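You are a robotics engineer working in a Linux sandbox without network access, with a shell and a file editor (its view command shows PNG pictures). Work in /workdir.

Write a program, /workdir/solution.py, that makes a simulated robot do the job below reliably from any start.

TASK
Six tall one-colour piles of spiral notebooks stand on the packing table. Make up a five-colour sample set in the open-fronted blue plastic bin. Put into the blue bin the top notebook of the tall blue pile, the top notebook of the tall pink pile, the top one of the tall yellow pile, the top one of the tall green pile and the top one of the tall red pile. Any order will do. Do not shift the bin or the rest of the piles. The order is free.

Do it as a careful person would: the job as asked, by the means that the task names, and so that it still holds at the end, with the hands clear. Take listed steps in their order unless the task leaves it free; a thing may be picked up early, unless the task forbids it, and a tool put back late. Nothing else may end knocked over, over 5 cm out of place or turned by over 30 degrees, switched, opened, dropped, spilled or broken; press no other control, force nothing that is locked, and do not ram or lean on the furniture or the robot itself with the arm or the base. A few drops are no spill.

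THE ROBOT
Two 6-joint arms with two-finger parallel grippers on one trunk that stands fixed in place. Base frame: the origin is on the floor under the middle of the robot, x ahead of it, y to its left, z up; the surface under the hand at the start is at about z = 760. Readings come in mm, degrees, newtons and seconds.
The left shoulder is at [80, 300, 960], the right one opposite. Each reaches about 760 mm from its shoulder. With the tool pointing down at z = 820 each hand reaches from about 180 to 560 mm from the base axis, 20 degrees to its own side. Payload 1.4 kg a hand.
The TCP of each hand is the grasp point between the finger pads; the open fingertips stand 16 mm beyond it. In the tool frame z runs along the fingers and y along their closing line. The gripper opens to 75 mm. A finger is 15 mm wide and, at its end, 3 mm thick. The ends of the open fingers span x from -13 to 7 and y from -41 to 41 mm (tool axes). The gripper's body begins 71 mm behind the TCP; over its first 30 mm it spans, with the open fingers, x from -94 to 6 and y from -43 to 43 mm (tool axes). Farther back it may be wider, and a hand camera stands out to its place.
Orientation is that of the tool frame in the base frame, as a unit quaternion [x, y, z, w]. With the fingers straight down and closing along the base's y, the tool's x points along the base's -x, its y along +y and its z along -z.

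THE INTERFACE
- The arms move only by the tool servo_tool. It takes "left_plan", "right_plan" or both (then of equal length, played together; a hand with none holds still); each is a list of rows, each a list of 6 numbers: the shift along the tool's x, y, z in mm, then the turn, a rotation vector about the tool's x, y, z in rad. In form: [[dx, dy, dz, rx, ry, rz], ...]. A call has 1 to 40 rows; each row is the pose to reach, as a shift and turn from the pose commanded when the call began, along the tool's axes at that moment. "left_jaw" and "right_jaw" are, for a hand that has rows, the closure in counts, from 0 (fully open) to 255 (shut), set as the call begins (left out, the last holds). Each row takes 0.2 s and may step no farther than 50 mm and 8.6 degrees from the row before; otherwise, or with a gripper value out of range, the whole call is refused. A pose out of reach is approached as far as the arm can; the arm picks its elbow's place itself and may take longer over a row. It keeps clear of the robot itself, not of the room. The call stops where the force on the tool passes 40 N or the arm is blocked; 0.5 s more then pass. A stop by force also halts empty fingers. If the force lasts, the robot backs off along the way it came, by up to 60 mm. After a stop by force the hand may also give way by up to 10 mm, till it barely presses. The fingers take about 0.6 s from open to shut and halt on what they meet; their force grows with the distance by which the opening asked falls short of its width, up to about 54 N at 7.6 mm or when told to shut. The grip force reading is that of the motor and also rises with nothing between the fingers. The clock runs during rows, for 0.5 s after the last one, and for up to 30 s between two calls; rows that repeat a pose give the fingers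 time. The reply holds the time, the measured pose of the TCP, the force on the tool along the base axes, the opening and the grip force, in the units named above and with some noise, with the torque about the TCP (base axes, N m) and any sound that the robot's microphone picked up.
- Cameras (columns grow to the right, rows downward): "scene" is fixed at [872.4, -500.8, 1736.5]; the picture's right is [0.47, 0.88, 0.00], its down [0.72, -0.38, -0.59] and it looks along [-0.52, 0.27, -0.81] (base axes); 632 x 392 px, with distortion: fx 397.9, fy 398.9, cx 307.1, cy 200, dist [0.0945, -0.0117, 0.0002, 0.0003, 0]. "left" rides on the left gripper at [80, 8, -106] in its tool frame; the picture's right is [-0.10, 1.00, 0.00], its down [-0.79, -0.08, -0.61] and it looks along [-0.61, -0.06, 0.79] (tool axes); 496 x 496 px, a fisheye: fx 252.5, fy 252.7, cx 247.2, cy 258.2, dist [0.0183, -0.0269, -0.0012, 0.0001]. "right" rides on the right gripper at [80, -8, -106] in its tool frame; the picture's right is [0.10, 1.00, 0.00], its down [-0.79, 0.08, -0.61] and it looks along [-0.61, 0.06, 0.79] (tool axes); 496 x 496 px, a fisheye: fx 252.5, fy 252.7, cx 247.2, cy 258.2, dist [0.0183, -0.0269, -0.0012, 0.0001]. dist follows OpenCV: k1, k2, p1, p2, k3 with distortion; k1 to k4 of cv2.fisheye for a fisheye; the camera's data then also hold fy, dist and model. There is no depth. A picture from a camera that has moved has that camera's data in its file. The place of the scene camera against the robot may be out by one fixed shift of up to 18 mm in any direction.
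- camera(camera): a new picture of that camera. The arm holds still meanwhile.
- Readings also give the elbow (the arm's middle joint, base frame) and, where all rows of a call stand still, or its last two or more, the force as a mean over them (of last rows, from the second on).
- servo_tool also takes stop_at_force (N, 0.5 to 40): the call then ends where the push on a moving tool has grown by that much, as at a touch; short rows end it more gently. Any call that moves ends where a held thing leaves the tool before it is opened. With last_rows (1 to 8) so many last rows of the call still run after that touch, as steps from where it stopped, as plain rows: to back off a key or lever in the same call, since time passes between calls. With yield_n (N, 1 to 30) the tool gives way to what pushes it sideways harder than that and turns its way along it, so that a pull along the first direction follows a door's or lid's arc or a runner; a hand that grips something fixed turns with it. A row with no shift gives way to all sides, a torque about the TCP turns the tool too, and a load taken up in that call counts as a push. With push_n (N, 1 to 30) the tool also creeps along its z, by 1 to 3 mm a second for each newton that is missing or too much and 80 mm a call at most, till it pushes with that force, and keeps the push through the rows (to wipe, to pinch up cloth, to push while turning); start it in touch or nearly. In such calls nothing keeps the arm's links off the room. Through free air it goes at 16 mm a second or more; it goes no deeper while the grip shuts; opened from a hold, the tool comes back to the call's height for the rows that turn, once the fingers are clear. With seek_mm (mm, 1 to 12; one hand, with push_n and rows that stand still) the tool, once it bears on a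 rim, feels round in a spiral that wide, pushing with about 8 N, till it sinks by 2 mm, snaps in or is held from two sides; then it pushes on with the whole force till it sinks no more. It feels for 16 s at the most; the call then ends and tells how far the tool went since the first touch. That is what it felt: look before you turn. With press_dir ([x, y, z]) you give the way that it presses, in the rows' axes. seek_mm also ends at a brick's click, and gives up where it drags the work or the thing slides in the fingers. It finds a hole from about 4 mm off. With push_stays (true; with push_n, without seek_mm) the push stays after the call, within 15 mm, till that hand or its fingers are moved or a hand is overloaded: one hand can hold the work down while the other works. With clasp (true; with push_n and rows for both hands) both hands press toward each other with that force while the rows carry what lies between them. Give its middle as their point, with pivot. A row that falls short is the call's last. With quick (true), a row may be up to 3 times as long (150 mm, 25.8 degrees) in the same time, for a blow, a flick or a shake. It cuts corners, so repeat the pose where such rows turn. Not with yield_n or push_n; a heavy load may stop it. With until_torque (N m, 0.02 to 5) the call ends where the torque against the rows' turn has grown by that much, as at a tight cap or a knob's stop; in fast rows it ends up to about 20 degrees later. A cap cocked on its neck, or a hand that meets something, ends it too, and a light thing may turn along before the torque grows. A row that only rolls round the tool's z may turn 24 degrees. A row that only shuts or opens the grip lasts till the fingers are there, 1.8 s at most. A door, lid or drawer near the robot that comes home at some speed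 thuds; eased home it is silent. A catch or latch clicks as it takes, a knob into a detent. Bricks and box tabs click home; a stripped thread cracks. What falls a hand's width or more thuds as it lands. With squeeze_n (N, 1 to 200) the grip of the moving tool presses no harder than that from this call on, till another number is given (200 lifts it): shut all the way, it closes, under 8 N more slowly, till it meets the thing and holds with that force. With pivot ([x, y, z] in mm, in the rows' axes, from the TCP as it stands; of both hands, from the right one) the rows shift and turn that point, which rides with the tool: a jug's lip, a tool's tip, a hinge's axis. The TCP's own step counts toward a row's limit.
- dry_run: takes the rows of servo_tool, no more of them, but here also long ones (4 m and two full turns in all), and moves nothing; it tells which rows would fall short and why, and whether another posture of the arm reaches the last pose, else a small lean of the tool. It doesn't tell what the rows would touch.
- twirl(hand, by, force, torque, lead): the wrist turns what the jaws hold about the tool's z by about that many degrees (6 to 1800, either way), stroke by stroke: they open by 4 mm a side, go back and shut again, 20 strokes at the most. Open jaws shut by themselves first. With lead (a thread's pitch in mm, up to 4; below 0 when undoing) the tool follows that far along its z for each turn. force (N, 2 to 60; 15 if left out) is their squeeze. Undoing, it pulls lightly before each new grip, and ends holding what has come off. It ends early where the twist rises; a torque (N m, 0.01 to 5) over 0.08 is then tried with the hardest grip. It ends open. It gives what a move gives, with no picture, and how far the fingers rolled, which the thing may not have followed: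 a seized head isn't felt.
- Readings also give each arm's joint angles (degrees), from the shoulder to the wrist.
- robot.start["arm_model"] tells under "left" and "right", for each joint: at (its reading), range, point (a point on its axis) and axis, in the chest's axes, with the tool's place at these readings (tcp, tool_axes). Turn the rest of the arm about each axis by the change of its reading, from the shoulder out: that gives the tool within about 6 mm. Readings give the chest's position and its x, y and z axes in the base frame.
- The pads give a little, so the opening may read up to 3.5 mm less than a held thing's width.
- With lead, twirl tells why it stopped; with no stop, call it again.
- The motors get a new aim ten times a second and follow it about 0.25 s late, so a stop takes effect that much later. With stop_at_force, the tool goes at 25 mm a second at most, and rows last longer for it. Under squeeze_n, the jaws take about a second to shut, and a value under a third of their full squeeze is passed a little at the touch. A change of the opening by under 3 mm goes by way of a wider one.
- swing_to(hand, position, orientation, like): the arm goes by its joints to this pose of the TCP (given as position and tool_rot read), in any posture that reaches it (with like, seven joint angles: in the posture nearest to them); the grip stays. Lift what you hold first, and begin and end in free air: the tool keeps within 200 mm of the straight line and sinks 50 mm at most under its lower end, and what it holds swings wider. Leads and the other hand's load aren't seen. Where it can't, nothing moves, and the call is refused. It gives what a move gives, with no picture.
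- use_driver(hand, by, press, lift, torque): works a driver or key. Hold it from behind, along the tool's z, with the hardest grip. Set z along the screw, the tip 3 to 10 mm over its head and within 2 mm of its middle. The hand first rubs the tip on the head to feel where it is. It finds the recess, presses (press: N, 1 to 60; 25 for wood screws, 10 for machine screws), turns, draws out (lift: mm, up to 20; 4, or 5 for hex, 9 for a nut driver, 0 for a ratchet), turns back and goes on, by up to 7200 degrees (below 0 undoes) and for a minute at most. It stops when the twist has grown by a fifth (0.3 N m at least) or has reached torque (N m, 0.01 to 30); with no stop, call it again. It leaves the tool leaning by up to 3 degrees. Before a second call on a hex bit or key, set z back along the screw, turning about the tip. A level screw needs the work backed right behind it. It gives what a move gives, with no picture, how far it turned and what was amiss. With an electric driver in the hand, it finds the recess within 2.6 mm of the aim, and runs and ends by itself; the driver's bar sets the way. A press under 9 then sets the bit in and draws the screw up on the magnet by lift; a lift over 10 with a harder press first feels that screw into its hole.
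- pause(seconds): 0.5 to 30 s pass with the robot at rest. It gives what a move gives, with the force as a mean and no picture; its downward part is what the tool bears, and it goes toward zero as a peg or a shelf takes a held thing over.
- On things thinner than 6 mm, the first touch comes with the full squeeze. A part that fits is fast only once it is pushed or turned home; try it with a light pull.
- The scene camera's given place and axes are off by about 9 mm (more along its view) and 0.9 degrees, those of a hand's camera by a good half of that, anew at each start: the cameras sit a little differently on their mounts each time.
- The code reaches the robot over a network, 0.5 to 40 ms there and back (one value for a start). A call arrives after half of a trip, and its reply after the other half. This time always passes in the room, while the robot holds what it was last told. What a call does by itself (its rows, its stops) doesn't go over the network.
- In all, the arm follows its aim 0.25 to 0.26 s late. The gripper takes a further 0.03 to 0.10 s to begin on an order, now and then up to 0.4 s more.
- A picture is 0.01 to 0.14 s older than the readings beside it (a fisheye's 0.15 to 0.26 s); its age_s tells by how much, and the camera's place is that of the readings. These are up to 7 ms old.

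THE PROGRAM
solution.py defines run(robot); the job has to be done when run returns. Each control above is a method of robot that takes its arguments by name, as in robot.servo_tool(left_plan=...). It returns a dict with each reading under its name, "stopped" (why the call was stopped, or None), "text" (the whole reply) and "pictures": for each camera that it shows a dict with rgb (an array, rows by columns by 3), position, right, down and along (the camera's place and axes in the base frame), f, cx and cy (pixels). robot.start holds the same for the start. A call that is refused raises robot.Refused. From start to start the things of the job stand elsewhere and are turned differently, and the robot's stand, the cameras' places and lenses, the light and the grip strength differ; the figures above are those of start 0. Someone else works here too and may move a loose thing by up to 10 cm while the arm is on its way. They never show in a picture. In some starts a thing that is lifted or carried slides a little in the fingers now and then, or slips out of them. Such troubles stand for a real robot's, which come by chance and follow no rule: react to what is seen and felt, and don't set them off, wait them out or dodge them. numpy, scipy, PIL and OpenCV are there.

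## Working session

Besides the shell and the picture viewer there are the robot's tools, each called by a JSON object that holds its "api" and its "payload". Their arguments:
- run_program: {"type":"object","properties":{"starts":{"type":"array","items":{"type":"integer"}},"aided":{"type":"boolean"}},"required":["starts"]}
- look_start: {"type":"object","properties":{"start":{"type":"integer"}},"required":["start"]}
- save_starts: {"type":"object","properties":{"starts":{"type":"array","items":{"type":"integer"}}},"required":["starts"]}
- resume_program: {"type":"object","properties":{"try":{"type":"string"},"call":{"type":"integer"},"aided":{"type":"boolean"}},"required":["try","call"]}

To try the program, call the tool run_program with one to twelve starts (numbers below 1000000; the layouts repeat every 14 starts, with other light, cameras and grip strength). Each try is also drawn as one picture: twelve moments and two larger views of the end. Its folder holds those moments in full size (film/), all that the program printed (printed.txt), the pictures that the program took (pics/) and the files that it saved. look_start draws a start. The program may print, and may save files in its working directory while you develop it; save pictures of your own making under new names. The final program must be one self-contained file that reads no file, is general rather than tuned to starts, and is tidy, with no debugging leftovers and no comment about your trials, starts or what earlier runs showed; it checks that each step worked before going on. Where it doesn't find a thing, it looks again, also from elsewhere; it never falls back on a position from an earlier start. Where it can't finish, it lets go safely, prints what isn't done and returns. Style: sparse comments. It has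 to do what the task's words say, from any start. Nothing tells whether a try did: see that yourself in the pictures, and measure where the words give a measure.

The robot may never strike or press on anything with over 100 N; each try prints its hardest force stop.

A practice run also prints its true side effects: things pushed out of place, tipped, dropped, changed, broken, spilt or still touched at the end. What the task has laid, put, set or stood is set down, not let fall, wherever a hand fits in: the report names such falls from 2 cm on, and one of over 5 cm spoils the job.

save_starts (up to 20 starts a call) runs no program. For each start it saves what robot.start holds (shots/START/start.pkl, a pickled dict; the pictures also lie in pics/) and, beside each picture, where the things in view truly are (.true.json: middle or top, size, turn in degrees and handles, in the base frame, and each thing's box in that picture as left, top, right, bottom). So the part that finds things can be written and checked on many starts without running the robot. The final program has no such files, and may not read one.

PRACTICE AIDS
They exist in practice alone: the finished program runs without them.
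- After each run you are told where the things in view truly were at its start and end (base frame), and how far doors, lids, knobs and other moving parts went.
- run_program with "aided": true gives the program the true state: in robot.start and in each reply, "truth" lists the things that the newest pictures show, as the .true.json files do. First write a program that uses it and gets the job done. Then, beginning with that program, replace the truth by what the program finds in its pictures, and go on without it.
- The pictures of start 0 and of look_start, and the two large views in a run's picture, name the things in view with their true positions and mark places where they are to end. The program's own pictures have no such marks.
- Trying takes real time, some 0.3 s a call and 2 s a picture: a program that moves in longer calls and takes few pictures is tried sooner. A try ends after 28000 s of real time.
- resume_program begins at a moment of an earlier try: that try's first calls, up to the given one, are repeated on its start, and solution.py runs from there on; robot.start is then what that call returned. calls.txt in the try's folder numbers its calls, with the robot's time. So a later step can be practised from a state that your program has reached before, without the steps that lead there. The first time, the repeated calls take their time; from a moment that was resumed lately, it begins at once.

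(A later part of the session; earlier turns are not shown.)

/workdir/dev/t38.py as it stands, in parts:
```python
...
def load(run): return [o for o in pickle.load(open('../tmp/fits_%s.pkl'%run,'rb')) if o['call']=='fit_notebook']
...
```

```bash
cd /workdir/dev; cat see.py
```

```text
def sample(image, uv):
    flat = uv.reshape(-1, uv.shape[-2], 2).astype(np.float32)
    return cv2.remap(image, flat, None, cv2.INTER_LINEAR).reshape(uv.shape[:-1] + image.shape[2:])


def blur(image, sigma):
    return cv2.GaussianBlur(image.astype(np.float32), (0, 0), sigma)


def gradients(image):
    return cv2.Sobel(image, -1, 1, 0) / 8, cv2.Sobel(image, -1, 0, 1) / 8


def tint(view, hue, core, rim):
    """How strongly each pixel shows this hue: fully within `core` degrees, not at all past `rim`."""
    r, g, b = np.moveaxis(blur(view.rgb, 0.5), -1, 0)
    u, v = r - (g + b) / 2, 0.866 * (g - b)
    off = np.abs((np.degrees(np.arctan2(v, u)) - hue + 180) % 360 - 180)
    return (np.hypot(u, v) * np.clip((rim - off) / (rim - core), 0, 1)).astype(np.float32)


def along_lines(lines, spacing):
    points, directions = [], []
    for a, b in np.array(lines, float):
        n = max(2, int(np.linalg.norm(b - a) / spacing))
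        points.append(a + (b - a) * ((np.arange(n) + 0.5) / n)[:, None])
        directions.append(np.tile(unit(b - a), (n, 1)))
    return np.vstack(points), np.vstack(directions)


def with_normals(view, T, points, directions):
    """Pixels and image normals of edge points; T takes them to camera coordinates."""
    uv = view.pixels(apply(T, points))
    t = view.pixels(apply(T, points + directions)) - uv
    return uv, t[:, ::-1] * [1, -1] / np.maximum(np.linalg.norm(t, axis=1, keepdims=True), 1e-9)


def flow(view, T, points):
    """Pixel motion of points for each mm and degree that their frame T moves."""
    base = view.pixels(apply(T, points))
    steps = np.diag([1, 1, 1] + [np.radians(1)] * 3) * 0.1
    return np.stack([(view.pixels(apply(T @ from_six(s), points)) - base) * 10 for s in steps], -1)


def moved(T, step):
    return T @ from_six(np.r_[step[:3], np.radians(step[3:])])


def offset(A, B):
    d = six(inv(A) @ B)
    return np.r_[d[:3], np.degrees(d[3:])]


def solve_step(J, residual, weight, drift, spread):
    """One Gauss-Newton step with a prior; `drift` is how far the pose has left the prior."""
    stiff = 1 / np.square(spread)
    H = (J.T * weight) @ J + np.diag(stiff)
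    return np.linalg.solve(H, (J.T * weight) @ residual - stiff * drift)


def nearest_edge(response, uv, normals, reach):
    """Signed distance to the best edge along each normal, and its strength."""
    o = np.arange(-reach, reach + 0.01, 0.25)
    r = response(uv[:, None] + o[:, None] * normals[:, None], normals[:, None])
    j = (r * np.exp(-0.5 * (o / reach) ** 2)).argmax(1)
    return o[j], r[np.arange(len(j)), j] * (np.abs(o[j]) < reach)


class HandCamera:
    """Keeps the camera's true place on the gripper, found from the outline of the open fingers."""
    OUTER = [(4.7, 40.3, 16), (5.3, 44.6, -11.2), (6.3, 59.9, -51)]
    PAD_NEAR = [(4.3, 37.5, 16), (5.9, 40.6, -56)]
    PAD_FAR = [(-10.1, 37.4, 10.5), (-49.4, 39.8, -34.2)]

    def __init__(self, picture, tool):
        self.given = inv(tool) @ View(picture).T
        self.mount = self.given
        self.edges = []
        lines = np.array([self.OUTER[:2], self.OUTER[1:], self.PAD_NEAR, self.PAD_FAR])
        self.points, self.directions = along_lines(np.r_[lines, lines * [1, -1, 1]], 3.0)

    def response(self, uv, n):
        each = [np.linalg.norm(sample(gx, uv) * n[..., :1] + sample(gy, uv) * n[..., 1:], axis=-1)
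                for gx, gy in self.edges]
        return np.mean(np.sqrt(np.minimum(each, 1.0)), 0) ** 2

    def calibrate(self, view):
        self.edges.append(gradients(blur(np.sqrt(view.rgb + 8.0), 1.0)))
        T0 = inv(self.given)
        _, n = with_normals(view, T0, self.points, self.directions)
        grid = np.mgrid[-13.5:14:1.5, -13.5:14:1.5, -30:31:2.0].reshape(3, -1).T
        uv = view.pixels(apply(T0, self.points) + grid[:, None])
        T = shift(*grid[np.sqrt(self.response(uv, n[None])).mean(1).argmax()]) @ T0
        for reach in (4, 3, 2, 2, 2, 2):
            uv, n = with_normals(view, T, self.points, self.directions)
            miss, strength = nearest_edge(self.response, uv, n, reach)
            weight = np.minimum(strength / 0.3, 1) ** 2 / (1 + (miss / 0.8) ** 2)
            J = np.einsum("ni,nij->nj", n, flow(view, T, self.points))
            T = moved(T, solve_step(J, miss, weight, offset(T0, T), [8, 8, 8, 0.3, 0.3, 0.3]))
        self.mount = inv(T)

    def view(self, picture, tool, opening):
        view = View(picture)
        if opening > 74 and len(self.edges) < 5:
            self.calibrate(view)
        view.T = tool @ self.mount
        y, seen = opening / 2, inv(self.mount)
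        finger = np.array([(5, y - 1, 17), (5, y + 4, 17), (-10, y - 1, 12), (-65, y, -55), (7, y + 28, -58),
                           (7, y, -64), (-20, y + 28, -101)])
        body = np.array([(7, s * 62, z) for s in (-1, 1) for z in (-62, -85, -125)] + [(7, 0, -62), (0, 0, -150)])
        hidden = np.zeros(view.rgb.shape[:2], np.uint8)
        for part in (finger, finger * [1, -1, 1], body):
            cv2.fillConvexPoly(hidden, cv2.convexHull(view.pixels(apply(seen, part)).astype(np.int32)), 1)
        rows, columns = np.indices(hidden.shape)
        hidden[np.hypot(columns - view.c[0], rows - view.c[1]) > 1.07 * view.f[0]] = 1
        view.free = 1.0 - cv2.dilate(hidden, np.ones((5, 5), np.uint8)).astype(np.float32)
        return view


# A notebook's frame: x from the label end to the far end, y away from the spiral, origin on the cover.
BOOK_LOW, BOOK_HIGH = np.array([-62.5, -35.0, -8.0]), np.array([62.5, 41.0, 0.0])
LENGTH, THICK = 125.0, 8.0
HUES = {"blue": (196, 16, 26), "pink": (325, 17, 26), "yellow": (53, 9, 20), "green": (134, 18, 45),
        "red": (5, 14, 22)}


def cover_print():
    """A cover at 4 px a mm in three layers: the card, the teeth at its ends and the label. Rows run along y."""
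    card, teeth, label = np.ones((304, 500), np.float32), *np.zeros((2, 304, 500), np.float32)

    def px(x, y):
        return int(round(4 * (x + 62.5))), int(round(4 * (y + 35)))

    for y, end in product(np.arange(-35, 40, 7.6), (-1, 1)):
        cv2.fillConvexPoly(teeth, np.array([px(62.5 * end, y), px(54.5 * end, y + 3.8), px(62.5 * end, y + 7.6)]), 1)
    for x in np.arange(-56.5, 58, 6.27):
        cv2.circle(card, px(x, -30.7), 5, 0.05, -1)
        cv2.line(card, px(x, -30.7), px(x + 1, -35), 0.15, 4)
    cv2.rectangle(label, px(-26, -18), px(0, 31), 1, 3)
    cv2.rectangle(label, px(-21.8, -11), px(-13.2, 23.5), 0.5, -1)
    cv2.rectangle(label, px(-7.6, -13), px(-4.6, 25.5), 0.3, -1)
    return blur(np.dstack([card, teeth * card, label]), 1.5)


COVER = cover_print()


def usual_mix(colour):
    """How much of its hue each layer of a cover adds in ordinary light."""
    return np.array([1, -0.2, -0.2 if colour == "yellow" else -0.8], np.float32)


def fit_notebook(view, colour, guess, spread, scales=(2.0, 1.6, 1.2, 0.8)):
    """Aligns a drawn notebook with the picture; gives its pose and how well the two agree (0 to 1)."""
    camera, (hue, core, rim) = inv(view.T), HUES[colour]
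    corners = np.array([(x, y, 0) for x in (-62.5, 0, 62.5) for y in (-35, 41)])
    uv = view.project(apply(guess, corners))
    zoom = min(1.0, np.ptp(uv, axis=0).max() / 110)
    low = np.maximum(uv.min(0) - 26 * zoom, 0).astype(int)
    high = np.minimum(uv.max(0) + 26 * zoom, view.rgb.shape[1::-1]).astype(int)
    if (high - low).min() < 16 or np.ptp(uv, axis=0).max() > 330:
        return guess, 0.0
    window = np.s_[low[1]:high[1], low[0]:high[0]]
    seen, free = tint(view, hue, core + 7, rim + 7)[window], view.free[window]
    fine = np.stack(np.meshgrid(*[np.arange(a, b, 0.5) - 0.25 for a, b in zip(low, high)]), -1)
    rays = view.rays(fine).reshape(fine.shape[:2] + (3,)).astype(np.float32)

    def halve(image):
        return cv2.resize(image.astype(np.float32), seen.shape[::-1], interpolation=cv2.INTER_AREA)

    def draw(T):
        eye = inv(camera @ T).astype(np.float32)
        d = rays @ eye[:3, :3].T + 1e-9
        a, b = (BOOK_LOW - eye[:3, 3]).astype(np.float32) / d, (BOOK_HIGH - eye[:3, 3]).astype(np.float32) / d
        enter, leave = np.minimum(a, b).max(-1), np.maximum(a, b).min(-1)
        hit = (enter < leave) & (enter > 0)
        spot = np.clip(eye[:3, 3] + d * np.where(hit, enter, np.abs(b[..., 2]))[..., None], BOOK_LOW, BOOK_HIGH)
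        cover = hit & (spot[..., 2] > -0.01)
        layers = halve(cover[..., None] * sample(COVER, np.clip(4 * (spot - BOOK_LOW)[..., :2] - 0.5, 0, [499, 303])))
        return layers @ usual_mix(colour), layers, halve(hit), halve(spot)

    def centred(T):
        shade, _, solid, _ = draw(T)
        pad = int(24 * zoom)
        mask = cv2.dilate((solid > 0.5).astype(np.uint8), np.ones((3, 3), np.uint8)) * free
        wide = np.pad(blur(seen, 1.2), pad, mode="edge")
        match = cv2.matchTemplate(wide, blur(shade, 1.2), cv2.TM_CCOEFF_NORMED, mask=mask)
        row, column = np.unravel_index(np.where(match <= 1, match, 0).argmax(), match.shape)
        J = flow(view, camera @ T, corners)[..., :3].mean(0)
        return T @ shift(*np.linalg.pinv(J) @ [column - pad, row - pad])

    T, score = centred(guess), 0.0
    past_spiral = (inv(guess) @ view.T)[1, 3] < -35
    for scale in scales:
        sigma = max(0.7, scale * zoom)
        target = blur(seen, np.sqrt(sigma ** 2 - 0.4))
        for _ in range(4):
            shade, layers, solid, spot = draw(T)
            distance = cv2.distanceTransform((solid < 0.5).astype(np.uint8), cv2.DIST_L2, 3)
            use = (distance < 1 + sigma) & (free > 0.5)
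            if (use & (shade > 0.5)).sum() < 150:
                return T, 0.0
            outside = (distance > 1.5 * sigma) * free
            behind = blur(seen * outside, 2 * sigma) / np.maximum(blur(outside, 2 * sigma), 1e-3)
            behind = np.minimum(behind, np.median(seen[shade > 0.5])) * (1 - solid)
            u, v = spot[..., 0] / 60, spot[..., 1] / 40
            wired = past_spiral * layers[..., 0] * np.clip((-29.5 - spot[..., 1]) / 1.5, 0, 1)
            light = [shade, solid, layers[..., 1], layers[..., 2], shade * u, shade * v]
            if scale < 1.5:
                light += [shade * u * u, shade * u * v, shade * v * v, wired, wired * u]
            light = [blur(k, sigma) for k in light]
            A, rest = np.stack([k[use] for k in light], 1), (target - blur(behind, sigma))[use]
            damping = np.diag(np.r_[1e-3, len(A) * np.array([0.02, 0.004, 0.001]), np.ones(len(light) - 4)])
            gain = np.linalg.solve(A.T @ A + damping, A.T @ rest)
            if gain[0] < 12:
                return T, 0.0
            model = sum(g * k for g, k in zip(gain, light)) + blur(behind, sigma)
            error = (target - model)[use] / gain[0]
            slope = np.stack([g[use] for g in gradients(model.astype(np.float32))], 1) / gain[0]
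            J = -np.einsum("ni,nij->nj", slope, flow(view, camera @ T, spot[use]))
            weight = 1 / (1 + (error / (0.35 if scale > 1.5 else 0.15)) ** 2) / (0.3 * sigma) ** 2
            T = moved(T, 1.3 * solve_step(J, error, weight, offset(guess, T), spread))
        detail = [(k - blur(k, 4 * sigma))[use] for k in (target, model)]
        score = np.corrcoef(*detail)[0, 1] * min(1.0, 1.3 * (solid * free).sum() / solid.sum())
    return T, float(score)


def notebook_places(view, colour, centre, radius, heights, headings, count):
    """The likeliest level poses of a cover, from the picture laid flat at each height."""
    step, size = 2.5, int(2 * (radius + 85) / 2.5)
    art = np.pad(cv2.resize(COVER @ usual_mix(colour), (50, 30), interpolation=cv2.INTER_AREA), 3)
    art = blur(art, 0.8)
    seen = tint(view, *HUES[colour]) * view.free
    grid = (np.indices((size, size))[::-1].transpose(1, 2, 0) - (size - 1) / 2) * step
    found = []
    for heading in headings:
        for z in heights:
            T = pose(turn(UP, heading), [centre[0], centre[1], z])
            flat = blur(sample(seen, view.project(apply(T, np.dstack([grid, 0 * grid[..., 0]])))), 0.8)
            match = cv2.matchTemplate(flat, art, cv2.TM_CCOEFF_NORMED)
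            match *= np.clip(cv2.matchTemplate(flat, art, cv2.TM_CCORR) / art.sum() / 70, 0, 1)
            peaks = (match == cv2.dilate(match, np.ones((9, 9), np.uint8))) & (match > 0.3)
            for row, column in np.argwhere(peaks):
                x, y = grid[row, column] + (np.array(art.shape[::-1]) - 1) / 2 * step
                found.append((match[row, column], T @ shift(x, y - 3, 0)))
    best = []
    for score, T in sorted(found, key=lambda f: -f[0]):
        if all(gap(T, other)[0] > 14 or gap(T, other)[1] > 25 for _, other in best):
            best.append((score, T))
            if len(best) == count:
                break
    return best


# The bin's frame: x from the open front to the back wall, origin under the middle of its floor.
BIN_LONG, BIN_WIDE, BIN_TALL, BIN_LIP, BIN_FLOOR = 116.5, 73.5, 125.0, 65.0, 4.0
BIN_HUE, BENCH = (224, 9, 17), 760.0


def bin_walls():
    a, b, h = BIN_LONG, BIN_WIDE, BIN_TALL
    walls = [[(-a, s * b, 0), (a, s * b, 0), (a, s * b, h), (-a, s * b, h)] for s in (-1, 1)]
    walls += [[(x, -b, 0), (x, b, 0), (x, b, z), (x, -b, z)] for x, z in ((a, h), (-a, BIN_LIP))]
    return np.array(walls + [[(-a, -b, 0), (a, -b, 0), (a, b, 0), (-a, b, 0)]], float)


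def bin_outline(view, T):
    walls = bin_walls()
    t = np.linspace(0, 1, 8, endpoint=False)[:, None]
    rims = walls[:, :, None] + (np.roll(walls, -1, 1) - walls)[:, :, None] * t
    mask = np.zeros(view.rgb.shape[:2], np.uint8)
    for rim in view.project(apply(T, rims.reshape(len(walls), -1, 3))):
        cv2.fillPoly(mask, [np.round(np.clip(rim, -2000, 2000) * 8).astype(np.int32)], 1, shift=3)
    return mask.astype(np.float32)


def bin_colours(view):
    """How much each pixel looks like the bin's plastic, and how much like a coloured cover."""
    bright = blur(view.rgb, 0.5).max(-1) + 25
    blue = np.clip((tint(view, *BIN_HUE) / bright - 0.07) / 0.18, 0, 1)
    cover = np.clip((tint(view, 0, 180, 181) / bright - 0.2) / 0.15, 0, 1) * (1 - blue)
    return blue.astype(np.float32), cover.astype(np.float32)


def bin_agreement(view, blue, cover, T):
    """Share of the drawn bin that is blue, less the share of its surround that is blue too."""
    mask = bin_outline(view, T)
    width = 2 * int(np.sqrt(mask.sum()) / 14) + 3
    ring = (cv2.dilate(mask, np.ones((width, width), np.uint8)) - mask) * view.free
    mask *= view.free * (1 - 0.8 * cover)
    if mask.sum() < 400:
        return 0.0
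    return float((blue * mask).sum() / mask.sum() - (blue * ring).sum() / max(ring.sum(), 1))


def fit_bin(view, blue, guess, spread, reaches=(24, 18, 12, 8, 5, 4, 3, 3)):
    """Draws the bin's outline onto the blue in the picture; gives its pose and the share of outline met."""
    walls = bin_walls()[:4]
    points, directions = along_lines([(w[i - 1], w[i]) for w in walls for i in range(4)], 5.0)
    points[:, 2] -= BIN_TALL / 2
    gx, gy = gradients(blur(blue, 1.0))
    clear = cv2.erode(view.free, np.ones((5, 5), np.uint8), borderValue=0)
    up, camera = shift(0, 0, BIN_TALL / 2), inv(view.T)
    T, met = guess @ up, 0.0

    def response(uv, n):
        return -(sample(gx, uv) * n[..., 0] + sample(gy, uv) * n[..., 1]) * sample(clear, uv)

    for reach in reaches:
        mask = bin_outline(view, T @ inv(up))
        uv, n = with_normals(view, camera @ T, points, directions)
        outward = sample(mask, uv - 2.5 * n) - sample(mask, uv + 2.5 * n)
        use = (np.abs(outward) > 0.8) & (sample(clear, uv) > 0.99)
        if use.sum() < 20:
            return guess, 0.0
        n = n[use] * np.sign(outward[use])[:, None]
        miss, strength = nearest_edge(response, uv[use], n, reach)
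        weight = np.clip(strength / 0.15, 0, 1) / (1 + (miss / max(1.0, reach / 2.5)) ** 2) / max(2.0, reach / 2) ** 2
        J = np.einsum("ni,nij->nj", n, flow(view, camera @ T, points[use]))
        T = moved(T, solve_step(J, miss, weight, offset(guess @ up, T), spread))
        met = np.mean((strength > 0.06) & (np.abs(miss) < 2))
    return T @ inv(up), float(met)


def best_bin(view, guesses, spread):
    """Fits the bin from each guess; gives the best pose and its score (0 to 1)."""
    blue, cover = bin_colours(view)
    best = None, 0.0
    for guess in guesses:
        T, _ = fit_bin(view, blue, guess, spread)
        x, y, _ = apply(inv(guess), T[:3, 3])
        T, met = fit_bin(view, blue, T, spread, (8, 5, 3, 3))
        score = np.sqrt(met) * bin_agreement(view, blue, cover, T)
        if score > best[1]:
            best = T, score
    return best


def bin_guesses(view):
    """The bin at every heading on the largest blue patches of a picture."""
    blue = (bin_colours(view)[0] * view.free > 0.5).astype(np.uint8)
    solid = cv2.dilate(cv2.morphologyEx(blue, cv2.MORPH_OPEN, np.ones((3, 3), np.uint8)), np.ones((7, 7), np.uint8))
    _, _, stats, middles = cv2.connectedComponentsWithStats(solid)
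    largest = [i for i in 1 + np.argsort(-stats[1:, cv2.CC_STAT_AREA])[:2] if stats[i, cv2.CC_STAT_AREA] > 800]
    spots = [view.on_level(middles[i], BENCH + BIN_TALL / 2)[0] for i in largest]
    return [pose(turn(UP, heading), [x, y, BENCH])
            for x, y, _ in spots if np.hypot(x, y) < 900 for heading in range(0, 360, 30)]


def area_in_bin(view, colour, bin_):
    """Square centimetres of this cover colour that show within the bin."""
    grid = np.mgrid[-110:111:4.0, -68:69:4.0, 25:26].reshape(3, -1).T
    uv = view.project(apply(bin_, grid))[None]
    strength = tint(view, *HUES[colour]) / (blur(view.rgb, 0.5).max(-1) + 25)
    return 0.16 * float((sample(strength * view.free, uv) > 0.33).sum())
```

```bash
cd /workdir; ls runs/013_start104 runs/013_start104/*/ | head -60; grep -n "STOP\|SETBACK\|choose\|true" runs/013_start104/notes.txt | head -80
```

```text
runs/013_start104:
calls.txt
film
film.png
log.pkl
notes.txt
pics
printed.txt
solution.py

runs/013_start104/film/:
00_0s.png
01_22s.png
02_39s.png
03_57s.png
04_79s.png
05_98s.png
06_131s.png
07_156s.png
08_192s.png
09_232s.png
10_275s.png
11_315s.png

runs/013_start104/pics/:
000_left.json
000_left.png
000_right.json
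000_right.png
000_scene.json
000_scene.png
006_scene.json
006_scene.png
009_right.json
009_right.png
012_right.json
012_right.png
015_right.json
015_right.png
021_right.json
021_right.png
024_right.json
024_right.png
029_right.json
029_right.png
031_right.json
031_right.png
035_right.json
035_right.png
040_right.json
040_right.png
046_right.json
046_right.png
048_right.json
048_right.png
051_right.json
051_right.png
053_right.json
053_right.png
055_right.json
1:  true bin ([418.0, 184.0, 822.0], -33.0)
3:choose right (1, 25, 0) 5.14
6:choose right (1, 25, 0) 5.14
16:  true away [669.0, -78.0, 994.0] 25 [961.0, 1026.0] [-29.3   2.1  57.5]
24:  true down [432.0, 231.0, 813.0] 47 [763.0, 864.0] [-30.4  -4.7  60.4]
29:choose right (1, 25, 0) 3.83
39:  true away [678.0, 29.0, 993.0] 25 [961.0, 1026.0] [-32.5   1.7  65.5]
47:  true down [434.0, 232.0, 824.0] 46 [773.0, 874.0] [-30.7  -3.8  64.3]
52:choose left (1, 25, -10) 6.30
55:choose left (1, 25, 0) 4.29
65:  true away [669.0, 139.0, 981.0] 26 [947.0, 1015.0] [-18.3  -4.   74.5]
73:  true down [446.0, 244.0, 842.0] 57 [784.0, 900.0] [-23.2   3.6  70. ]
78:choose left (1, 25, -10) 5.41
88:  true away [667.0, 267.0, 1004.0] 24 [970.0, 1038.0] [-4.9 -1.3 71.6]
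96:  true down [441.0, 244.0, 853.0] 59 [796.0, 910.0] [-5.8  1.6 69.6]
101:choose left (1, 25, -10) 5.14
111:!! STOP 224.90 stopped in row 8 (left hand): the held thing left the tool; the commanded pose is now the measured one
112:SETBACK red the left arm stopped: stopped in row 8 (left hand): the held thing left the tool; the commanded pose is now the measured one
122:SETBACK red the notebook does not show in the bin
123:choose left (1, 25, 0) 7.91
133:!! STOP 256.10 stopped in row 8 (left hand): the held thing left the tool; the commanded pose is now the measured one
134:SETBACK red the left arm stopped: stopped in row 8 (left hand): the held thing left the tool; the commanded pose is now the measured one
144:SETBACK red the notebook does not show in the bin
145:choose left (1, 20, 0) 10.87
155:  true away [643.0, 373.0, 1007.0] 20 [980.0, 1035.0] [-20.9  -0.   69.8]
163:  true down [446.0, 226.0, 858.0] 48 [807.0, 910.0] [-21.7   2.4  69.6]
```

```bash
cd /workdir; sed -n 98,175p runs/013_start104/notes.txt; cat runs/013_start104/printed.txt; python3 - <<'E'
import pickle
L=pickle.load(open('runs/013_start104/log.pkl','rb'))
for i,(k,r) in enumerate(L):
    t=r.get('t')
    if k=='move' and 215<t<262:
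        print(i,k,t,r['left_position'],r['left_finger_gap'],r['left_grip_force'],r['stopped'],len(r['order'].get('left_plan',[])), r['order'].get('left_jaw'), r['left_ft_force'])
    if k=='look' and 'truth' in r:
        last=r
        for u in r['truth']:
            if u['name']=='spiral notebook' and u['centre'][1]>330 and u['centre'][0]>600 and i>100: print('   ',i,list(r['pictures']),u['centre'],u['tilt'],u['yaw'],u.get('foot_top_z'), u.get('colour'))
E
```

```text
bin 0.84 [1.8 0.3 0.5 0.2 0.4 0. ]
   bias [-0.   0.2  0.4 -0.3 -0.3 -2.2] [ 0.   0.   0.4  0.2  0.4 -0. ]
area 78.56
choose left (1, 25, -10) 5.14
above red left (1, 25, -10) 0.82 [-7.5 -6.3 23.3  3.1 -0.8  0.6]
   bias [-0.1  0.5  0.   0.2 -0.4 -2.9] [-7.4 -7.  20.5  2.6 -0.2  0.9] [711.7 377.2 932.5]
sight 0.88 [  4.8 -10.1  -5.7  -2.7  -0.   -0. ]
before [-1.  -0.5 -1.5 -0.3 -0.2 -0.2]
sight 0.86 [ 0.3  0.   0.5 -0.2 -0.1 -0. ]
edge [-2.9 -0.4 -0.6  0.2 -0.   0.4]
sight 0.87 [ 0.9 -2.  -1.  -0.5  0.1 -0.3]
under [ 0.9 -1.7 -0.9] [-0.5  1.7 -1.5  0.1  0.   0. ]
gap 7.60
!! STOP 224.90 stopped in row 8 (left hand): the held thing left the tool; the commanded pose is now the measured one
SETBACK red the left arm stopped: stopped in row 8 (left hand): the held thing left the tool; the commanded pose is now the measured one
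bin 0.84 [-2.3 -0.6  0.6  0.1  0.4  0.2]
   bias [-0.1  0.5  0.1  0.1 -0.5 -2.8] [ 0.   0.   0.5  0.1  0.4 -0. ]
area 0.00
bin 0.85 [ 0.1  0.3  0.1  0.1  1.  -0.2]
   bias [-0.2  0.5  0.1  0.1 -0.6 -2.9] [ 0.   0.   0.1  0.1  0.9 -0. ]
area 0.00
bin 0.85 [0.5 0.4 0.8 0.4 1.2 0. ]
   bias [-0.2  0.5  0.1  0.1 -0.7 -2.9] [ 0.   0.   0.8  0.4  1.1 -0. ]
area 0.00
SETBACK red the notebook does not show in the bin
choose left (1, 25, 0) 7.91
above red left (1, 25, 0) 0.84 [-10.3  -1.7  -6.4  -0.4   1.    2.6]
   bias [-0.2  0.6  0.1 -0.1 -0.6 -2.6] [-9.6 -1.1 -5.3 -0.2  0.8  2.5] [702.1 376.  927.1]
sight 0.87 [-1.3 -3.3  0.7  0.3 -1.5  0.8]
before [ 0.2  0.4 -0.7 -0.5  0.1 -0.2]
sight 0.85 [-0.2 -0.6  0.6 -0.1 -0.2 -0. ]
edge [-1.4 -0.7 -0.5 -0.1 -0.2 -0. ]
sight 0.83 [ 0.2 -0.2 -1.   0.1  0.2 -0.1]
under [ 0.1 -0.1 -0.7] [-1.8 -2.1 -0.9  0.3  0.4  0.1]
gap 7.60
!! STOP 256.10 stopped in row 8 (left hand): the held thing left the tool; the commanded pose is now the measured one
SETBACK red the left arm stopped: stopped in row 8 (left hand): the held thing left the tool; the commanded pose is now the measured one
bin 0.84 [-0.7  0.5 -0.9  0.8 -1.8  0.1]
   bias [-0.1  0.5  0.2 -0.1 -0.5 -2.6] [ 0.   0.  -0.9  0.7 -1.7  0. ]
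area 0.00
bin 0.86 [-0.6  0.5  0.4  1.2 -1.  -0.1]
   bias [-0.1  0.4  0.2 -0.2 -0.4 -2.7] [ 0.   0.   0.3  1.1 -1.   0. ]
area 0.00
bin 0.89 [-3.3  1.4  5.7  0.8  2.2 -0.8]
   bias [-0.1  0.6  0.1 -0.2 -0.6 -2.8] [ 0.   0.   5.3  0.7  2.1 -0. ]
area 0.00
SETBACK red the notebook does not show in the bin
choose left (1, 20, 0) 10.87
above red left (1, 20, 0) 0.86 [-10.6   5.5   0.2   1.1  -0.    1.9]
   bias [-0.2  0.7 -0.1 -0.1 -0.6 -2.9] [-10.1   4.7  -0.1   1.    0.    1.9] [691.7 380.  927. ]
sight 0.87 [-1.5  0.4  0.3 -0.1 -1.4  1.1]
before [-0.1 -2.3  0.4  0.2  0.1  0.1]
sight 0.86 [ 0.1 -3.3  0.8  0.  -0.  -0.3]
edge [-1.5  0.6  0.2 -0.  -0.2  0. ]
sight 0.82 [-0.1 -0.1 -0.8  0.1 -0.   0.1]
under [-0.1 -0.2 -0.9] [-0.8 -1.7 -2.1 -0.1  0.   0. ]
gap 8.00
  true away [643.0, 373.0, 1007.0] 20 [980.0, 1035.0] [-20.9  -0.   69.8]
(1, 0, 58, 1) 5.82 7
bin 0.79 [ 3.9 -2.9 -0.4  0.3 -1.7  0.8]
   bias [-0.2  0.6 -0.  -0.1 -0.4 -2.9] [ 0.   0.  -0.4  0.3 -1.6  0. ]
(1, -8, 50, 1) 6.04 2
bin 0.78 [-0.4 -0.6 -0.1 -0.6  0.9  0.6]
   bias [-0.1  0.6 -0.  -0.1 -0.4 -2.8] [ 0.   0.  -0.5 -0.2 -0.6 -0. ]
deepest [2.5 1.3 3.8] 804.00
  true down [446.0, 226.0, 858.0] 48 [807.0, 910.0] [-21.7   2.4  69.6]
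laid [-1.4 -0.1 -1.6 -0.  -0.1  0.1]
bin 0.83 [ 1.2  0.7 -0.7  0.1 -0.4 -0.3]
   bias [-0.1  0.6 -0.  -0.1 -0.4 -2.8] [ 0.   0.  -0.6  0.1 -0.3  0. ]
area 112.80
wall 652.64 [446.6677737236023, 152.22743105888367] 41.34
red: the left arm stopped: stopped in row 8 (left hand): the held thing left the tool; the commanded pose is now the measured one
red: the notebook does not show in the bin
red: the left arm stopped: stopped in row 8 (left hand): the held thing left the tool; the commanded pose is now the measured one
red: the notebook does not show in the bin
All five notebooks lie in the bin.
    102 ['left'] [719.0, 372.0, 924.0] 1 90.0 [917.0, 931.0] None
    104 ['left'] [719.0, 372.0, 924.0] 1 90.0 [917.0, 931.0] None
    106 ['left'] [719.0, 372.0, 924.0] 1 90.0 [917.0, 931.0] None
    110 ['left'] [719.0, 372.0, 924.0] 1 90.0 [917.0, 931.0] None
    110 ['left'] [743.0, 369.0, 913.0] 2 86.0 [906.0, 921.0] None
    112 ['left'] [719.0, 372.0, 924.0] 1 90.0 [917.0, 931.0] None
    114 ['left'] [719.0, 372.0, 924.0] 1 90.0 [917.0, 931.0] None
    119 ['left'] [719.0, 372.0, 924.0] 1 90.0 [917.0, 931.0] None
    124 ['left'] [719.0, 372.0, 924.0] 1 90.0 [917.0, 931.0] None
    126 ['left'] [719.0, 372.0, 924.0] 1 90.0 [917.0, 931.0] None
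    126 ['left'] [743.0, 369.0, 913.0] 2 86.0 [906.0, 921.0] None
    126 ['left'] [744.0, 386.0, 905.0] 2 -94.0 [897.0, 913.0] None
    126 ['left'] [771.0, 498.0, 940.0] 1 84.0 [933.0, 947.0] None
    128 ['left'] [719.0, 372.0, 924.0] 1 90.0 [917.0, 931.0] None
    128 ['left'] [744.0, 386.0, 905.0] 2 -94.0 [897.0, 913.0] None
    128 ['left'] [743.0, 369.0, 913.0] 2 86.0 [906.0, 921.0] None
129 move 215.7 [649.8, 388.9, 952.3] 74.8 0.0 None 4 None [-6.1, -1.2, 0.4]
    130 ['left'] [719.0, 372.0, 924.0] 1 90.0 [917.0, 931.0] None
    130 ['left'] [743.0, 369.0, 913.0] 2 86.0 [906.0, 921.0] None
    130 ['left'] [744.0, 386.0, 905.0] 2 -94.0 [897.0, 913.0] None
131 move 217.5 [670.3, 392.0, 955.3] 74.8 0.1 None 4 None [-3.5, 0.0, 0.0]
    132 ['left'] [719.0, 372.0, 924.0] 1 90.0 [917.0, 931.0] None
    132 ['left'] [744.0, 386.0, 905.0] 2 -94.0 [897.0, 913.0] None
    132 ['left'] [743.0, 369.0, 913.0] 2 86.0 [906.0, 921.0] None
133 move 219.7 [670.2, 392.6, 989.3] 74.8 0.4 None 6 None [-2.6, -0.7, -3.1]
134 move 220.7 [670.2, 391.6, 989.8] 74.8 0.5 None 2 None [0.6, 0.3, -3.0]
135 move 222.6 [670.3, 391.5, 990.1] 7.6 54.0 None 4 255 [-1.3, 0.8, -0.4]
136 move 224.9 [613.5, 389.0, 1052.8] 0.0 39.3 stopped in row 8 (left hand): the held thing left the tool; the commanded pose is now the measured one 8 None [-2.2, -0.5, -0.3]
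137 move 226.8 [613.5, 389.2, 1052.9] 75.2 0.1 None 4 0 [-1.4, -0.5, 0.0]
138 move 232.2 [405.1, 205.0, 1019.3] 75.2 0.1 None 24 None [-1.2, 1.7, -2.0]
    139 ['left'] [703.0, 376.0, 924.0] 1 93.0 [917.0, 931.0] None
140 move 234.0 [402.9, 206.6, 1065.1] 75.2 0.1 None 4 None [-3.0, 3.7, -3.3]
    141 ['left'] [703.0, 376.0, 924.0] 1 93.0 [917.0, 931.0] None
142 move 235.8 [406.2, 205.4, 1101.0] 75.2 0.1 None 4 None [-1.9, 3.3, -3.3]
    143 ['left'] [703.0, 376.0, 924.0] 1 93.0 [917.0, 931.0] None
144 move 241.9 [616.4, 394.9, 1031.4] 75.2 0.0 None 22 None [3.7, -1.1, 1.1]
    145 ['left'] [703.0, 376.0, 924.0] 1 93.0 [917.0, 931.0] None
    145 ['left'] [743.0, 368.0, 913.0] 2 86.0 [906.0, 921.0] None
    145 ['left'] [744.0, 385.0, 905.0] 2 -94.0 [898.0, 913.0] None
    145 ['left'] [771.0, 498.0, 940.0] 1 84.0 [933.0, 947.0] None
146 move 244.6 [615.8, 395.4, 949.8] 75.2 0.0 None 5 None [-0.3, 1.3, 2.0]
147 move 245.5 [617.6, 396.5, 954.1] 75.2 0.1 None 2 None [-2.2, -0.1, 0.5]
    148 ['left'] [703.0, 376.0, 924.0] 1 93.0 [917.0, 931.0] None
    148 ['left'] [744.0, 385.0, 905.0] 2 -94.0 [898.0, 913.0] None
    148 ['left'] [743.0, 368.0, 913.0] 2 86.0 [906.0, 921.0] None
149 move 247.1 [633.6, 392.5, 950.2] 75.2 0.0 None 3 None [-3.1, 0.5, 0.2]
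150 move 248.0 [634.0, 391.4, 952.1] 75.2 0.2 None 2 None [1.1, 1.5, -2.6]
    151 ['left'] [703.0, 376.0, 924.0] 1 93.0 [917.0, 931.0] None
    151 ['left'] [743.0, 368.0, 913.0] 2 86.0 [906.0, 921.0] None
    151 ['left'] [744.0, 385.0, 905.0] 2 -94.0 [898.0, 913.0] None
152 move 249.8 [652.6, 392.0, 951.8] 75.2 0.1 None 4 None [-4.9, 0.2, -0.3]
    153 ['left'] [703.0, 376.0, 924.0] 1 93.0 [917.0, 931.0] None
    153 ['left'] [744.0, 385.0, 905.0] 2 -94.0 [898.0, 913.0] None
    153 ['left'] [743.0, 368.0, 913.0] 2 86.0 [906.0, 921.0] None
154 move 252.0 [652.9, 392.3, 991.1] 75.2 0.0 None 6 None [-0.1, 0.1, -2.3]
155 move 253.9 [653.0, 392.0, 991.6] 7.6 54.0 None 4 255 [0.2, 0.5, 0.6]
156 move 256.1 [597.0, 387.8, 1050.1] 0.0 39.9 stopped in row 8 (left hand): the held thing left the tool; the commanded pose is now the measured one 8 None [-3.4, 0.0, -1.8]
157 move 257.9 [597.1, 387.4, 1050.2] 74.4 0.1 None 4 0 [-3.2, 0.0, 0.3]
    159 ['left'] [693.0, 380.0, 923.0] 0 95.0 [917.0, 930.0] None
    161 ['left'] [693.0, 380.0, 923.0] 0 95.0 [917.0, 930.0] None
    163 ['left'] [693.0, 380.0, 923.0] 0 95.0 [917.0, 930.0] None
    165 ['left'] [693.0, 380.0, 923.0] 0 95.0 [917.0, 930.0] None
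    165 ['left'] [744.0, 368.0, 913.0] 2 86.0 [906.0, 921.0] None
    165 ['left'] [744.0, 385.0, 905.0] 2 -94.0 [898.0, 912.0] None
    167 ['left'] [693.0, 380.0, 923.0] 0 95.0 [917.0, 930.0] None
    167 ['left'] [744.0, 385.0, 905.0] 2 -94.0 [898.0, 912.0] None
    167 ['left'] [744.0, 368.0, 913.0] 2 86.0 [906.0, 921.0] None
    171 ['left'] [693.0, 380.0, 923.0] 0 95.0 [917.0, 930.0] None
    171 ['left'] [744.0, 385.0, 905.0] 2 -94.0 [898.0, 912.0] None
    171 ['left'] [744.0, 368.0, 913.0] 2 86.0 [906.0, 921.0] None
    173 ['left'] [693.0, 380.0, 923.0] 0 95.0 [917.0, 930.0] None
    173 ['left'] [744.0, 385.0, 905.0] 2 -94.0 [898.0, 912.0] None
    173 ['left'] [744.0, 368.0, 913.0] 2 86.0 [906.0, 921.0] None
    177 ['left'] [643.0, 373.0, 1007.0] 20 94.0 [980.0, 1035.0] None
    177 ['left'] [744.0, 367.0, 913.0] 2 86.0 [906.0, 921.0] None
    177 ['left'] [744.0, 384.0, 905.0] 2 -94.0 [898.0, 913.0] None
```

View /workdir/runs/013_start104/film.png

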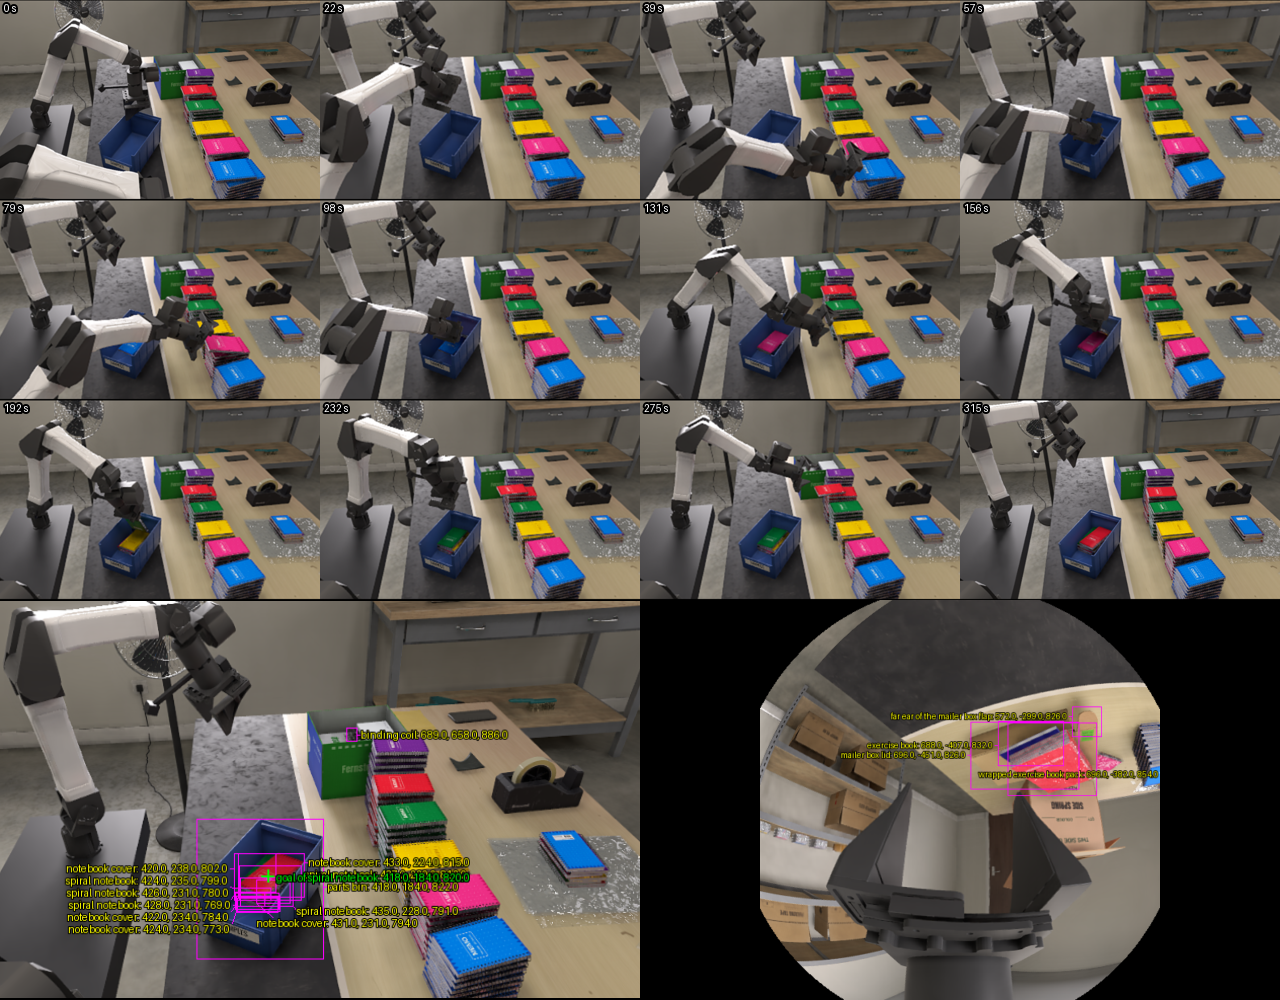

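```bash
cd /workdir; for d in runs/013_*; do echo -n "$d: "; grep "^gap" $d/notes.txt | awk '{printf "%s ", $2}'; echo; grep "true away" $d/notes.txt | sed 's/.*\] \[/   [/' | tr '\n' ' '; echo;  grep "true down" $d/notes.txt | sed 's/.*\] \[/   [/' | tr '\n' ' '; echo; done; cat dev/mont.py; ls runs/013_start104/pics | grep png | tr '\n' ' '
```

```text
runs/013_start101: 7.90 7.90 7.90 7.90 7.90 
   [-21.8  -2.7  74.1]    [-13.2   3.2  72.3]    [-10.    4.   71.6]    [-9.8  5.2 64.3]    [-14.9   4.8  67.3] 
   [-20.2  -6.9  68.8]    [-16.    4.1  68.4]    [-13.    4.4  68.7]    [-10.7 -28.4  89. ]    [-9.7  3.9 64.9]    [ -9.8 -46.3 106.4]    [-16.4   3.9  68.2]    [  0.  -42.8  97.7] 
runs/013_start103: 7.70 7.70 7.70 7.70 7.70 
   [-4.2 -1.9 68. ]    [-19.6   0.8  67.9]    [-20.8  -0.2  68.8]    [-21.5   1.5  63.4]    [-23.6   2.6  64.2] 
   [-3.3 -1.6 68.5]    [-22.4   4.   65.7]    [-24.    4.1  67.1]    [-17.9   4.   62.6]    [-21.8   2.5  62.9] 
runs/013_start104: 8.00 7.60 8.00 7.60 7.60 7.60 8.00 
   [-29.3   2.1  57.5]    [-32.5   1.7  65.5]    [-18.3  -4.   74.5]    [-4.9 -1.3 71.6]    [-20.9  -0.   69.8] 
   [-30.4  -4.7  60.4]    [-30.7  -3.8  64.3]    [-23.2   3.6  70. ]    [-5.8  1.6 69.6]    [-21.7   2.4  69.6] 
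runs/013_start105: 7.70 7.70 7.70 7.70 7.70 
   [-25.8  -2.1  76. ]    [-17.6  -1.2  78.6]    [-25.3  -2.7  79.1]    [-22.8  -4.2  77.5]    [-25.9  -3.3  79.9] 
   [-32.3   2.5  65.6]    [-28.3   2.5  67.8]    [-31.7   3.5  67.7]    [-25.5   3.8  67.3]    [-25.    4.   69.3] 
runs/013_start106: 7.70 7.70 7.70 7.70 7.70 
   [-24.1  -4.3  46.5]    [-23.1  -5.3  47.6]    [-20.7  -4.5  78.6]    [-26.9   1.1  71. ]    [-21.6   3.5  80.3] 
   [-12.4 -11.5  57.3]    [ -9.9 -11.7  56.6]    [-17.   -2.   72.1]    [-25.5  -0.7  64. ]    [-17.7   0.4  74.9] 
runs/013_start107: 7.80 7.80 7.80 7.80 7.80 
   [-34.5  -3.   66.3]    [-36.8  -3.1  74.3]    [-35.6  -5.8  78.2]    [-17.1  -7.3  60.8]    [-13.6  -8.7  66.1]    [306.6 310.  -97.1] 
   [-25.8  -5.8  62.8]    [-32.   -7.5  68.7]    [-29.6  -7.5  68.7]    [-20.7  -0.5  62.6]    [-19.   -1.4  68.8]    [-24.3  38.8  99.1] 
runs/013_start108: 7.90 7.90 7.90 7.90 7.90 
   [-1.1 -5.3 66.7]    [-4.5 -2.8 68.5]    [-1.8 -3.  67.1]    [-0.8 -3.4 72. ]    [23.7 -8.4 68.6] 
   [-9.6  4.4 63.8]    [-11.9   6.   62.5]    [-10.5   6.   59.4]    [-10.1   4.5  58.5]    [11.4  2.6 55. ] 
runs/013_start110: 7.80 7.80 7.70 8.10 7.80 
   [-8.8 -7.2 68.2]    [-17.8  -9.5  61.7]    [-25.4 -10.8  66.8]    [-24.7  -1.   51.8]    [-21.6  -1.6  55.9]    [ 441.7  327.4 -116.4] 
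   [-12.2   4.6  74. ]    [-19.3   5.6  68.4]    [-26.6   4.1  73.9]    [-15.    2.4  57.3]    [-18.9   1.   62. ]    [-17.   40.6  95.1] 
runs/013_start111: 7.80 7.80 7.80 7.80 7.80 
   [18.4  3.7 71.1]    [10.8 -2.  74.7]    [ 9.7 -2.2 76.6]    [12.6 -2.4 74.9]    [25.5 -1.8 74.4] 
   [ 8.1 -7.3 75.2]    [ 2.7 -8.8 78.1]    [ 1.8 -9.4 78.8]    [ 4.4 -7.6 73.9]    [ 15.2 -11.8  70.5] 
runs/013_start112: 7.80 7.80 7.80 7.80 7.50 
   [-2.5 -2.2 85.7]    [-10.3   2.1  80.6]    [-27.6   3.1  80.6]    [-26.6   4.2  80.1]    [ 1.1  5.8 84.5] 
   [-30.5  -6.   66.3]    [-34.8  -3.6  64.3]    [-21.2  -4.   67.8]    [-21.8  -5.1  67.1]    [ 3.7 -3.7 73.5] 
runs/013_start113: 7.70 7.70 7.70 7.70 7.70 
   [-39.   -1.4  53.9]    [-37.8  -1.9  61.9]    [-40.7  -2.8  73. ]    [-11.6  -9.1  67.7]    [ -8.6 -11.6  67.4]    [ 423.5  341.5 -165.3] 
   [-19.5  -4.6  59.3]    [-20.5  -4.5  62.6]    [-23.3  -6.4  67.4]    [-19.7  -3.5  61.9]    [-20.7  -1.8  60.9]    [-30.6  31.8  97.6] 
runs/013_start114: 8.00 7.60 7.60 8.00 7.60 
   [18.1  6.3 54.5]    [18.6  5.3 57.3]    [21.   2.5 56.6]    [16.3  4.5 53. ]    [20.9  4.  57.7] 
   [19.7  9.9 57.6]    [17.9  7.4 61.8]    [21.   6.4 61.2]    [16.7  6.3 57. ]    [19.8  6.5 61.1] 
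import sys,cv2,numpy as np
def mont(ims,cols,out,k=1.0):
    h=max(i.shape[0] for i in ims); w=max(i.shape[1] for i in ims)
    ims=[cv2.copyMakeBorder(i,0,h-i.shape[0],0,w-i.shape[1],cv2.BORDER_CONSTANT) for i in ims]
    while len(ims)%cols: ims.append(np.zeros_like(ims[0]))
    m=np.vstack([np.hstack(ims[i:i+cols]) for i in range(0,len(ims),cols)])
    if k!=1: m=cv2.resize(m,None,fx=k,fy=k,interpolation=cv2.INTER_AREA if k<1 else cv2.INTER_CUBIC)
    cv2.imwrite(out,m)
if __name__=='__main__':
    mont([cv2.imread(f) for f in sys.argv[4:]],int(sys.argv[2]),sys.argv[1],float(sys.argv[3]))
000_left.png 000_right.png 000_scene.png 006_scene.png 009_right.png 012_right.png 015_right.png 021_right.png 024_right.png 029_right.png 031_right.png 035_right.png 040_right.png 046_right.png 048_right.png 051_right.png 053_right.png 055_right.png 064_right.png 066_right.png 070_right.png 075_right.png 081_right.png 085_left.png 088_left.png 090_left.png 096_left.png 098_left.png 103_left.png 105_left.png 109_left.png 113_left.png 119_left.png 122_left.png 124_left.png 126_left.png 128_left.png 133_left.png 135_left.png 137_left.png 143_left.png 149_left.png 151_left.png 153_left.png 156_left.png 158_left.png 166_left.png 168_left.png 170_left.png 172_left.png 176_left.png 179_left.png 181_left.png 188_left.png 190_left.png 192_left.png 195_left.png 197_left.png 201_left.png 203_left.png 207_left.png 210_left.png 213_left.png 217_left.png 223_left.png 
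```

```bash
cd /workdir; grep -n "camera\|servo" runs/013_start104/calls.txt | sed -n '100,200p' | cut -c1-150 | head -5; cd runs/013_start104/pics; python3 /workdir/dev/mont.py /tmp/m.png 4 0.75 149_left.png 151_left.png 153_left.png 156_left.png 158_left.png 166_left.png 168_left.png 170_left.png 172_left.png 176_left.png 192_left.png 195_left.png 197_left.png 201_left.png 203_left.png 207_left.png
```

```text
100:100 170.8 s camera
101:101 173.7 s servo_tool
102:102 173.7 s camera
103:103 175.4 s servo_tool
104:104 175.4 s camera
```

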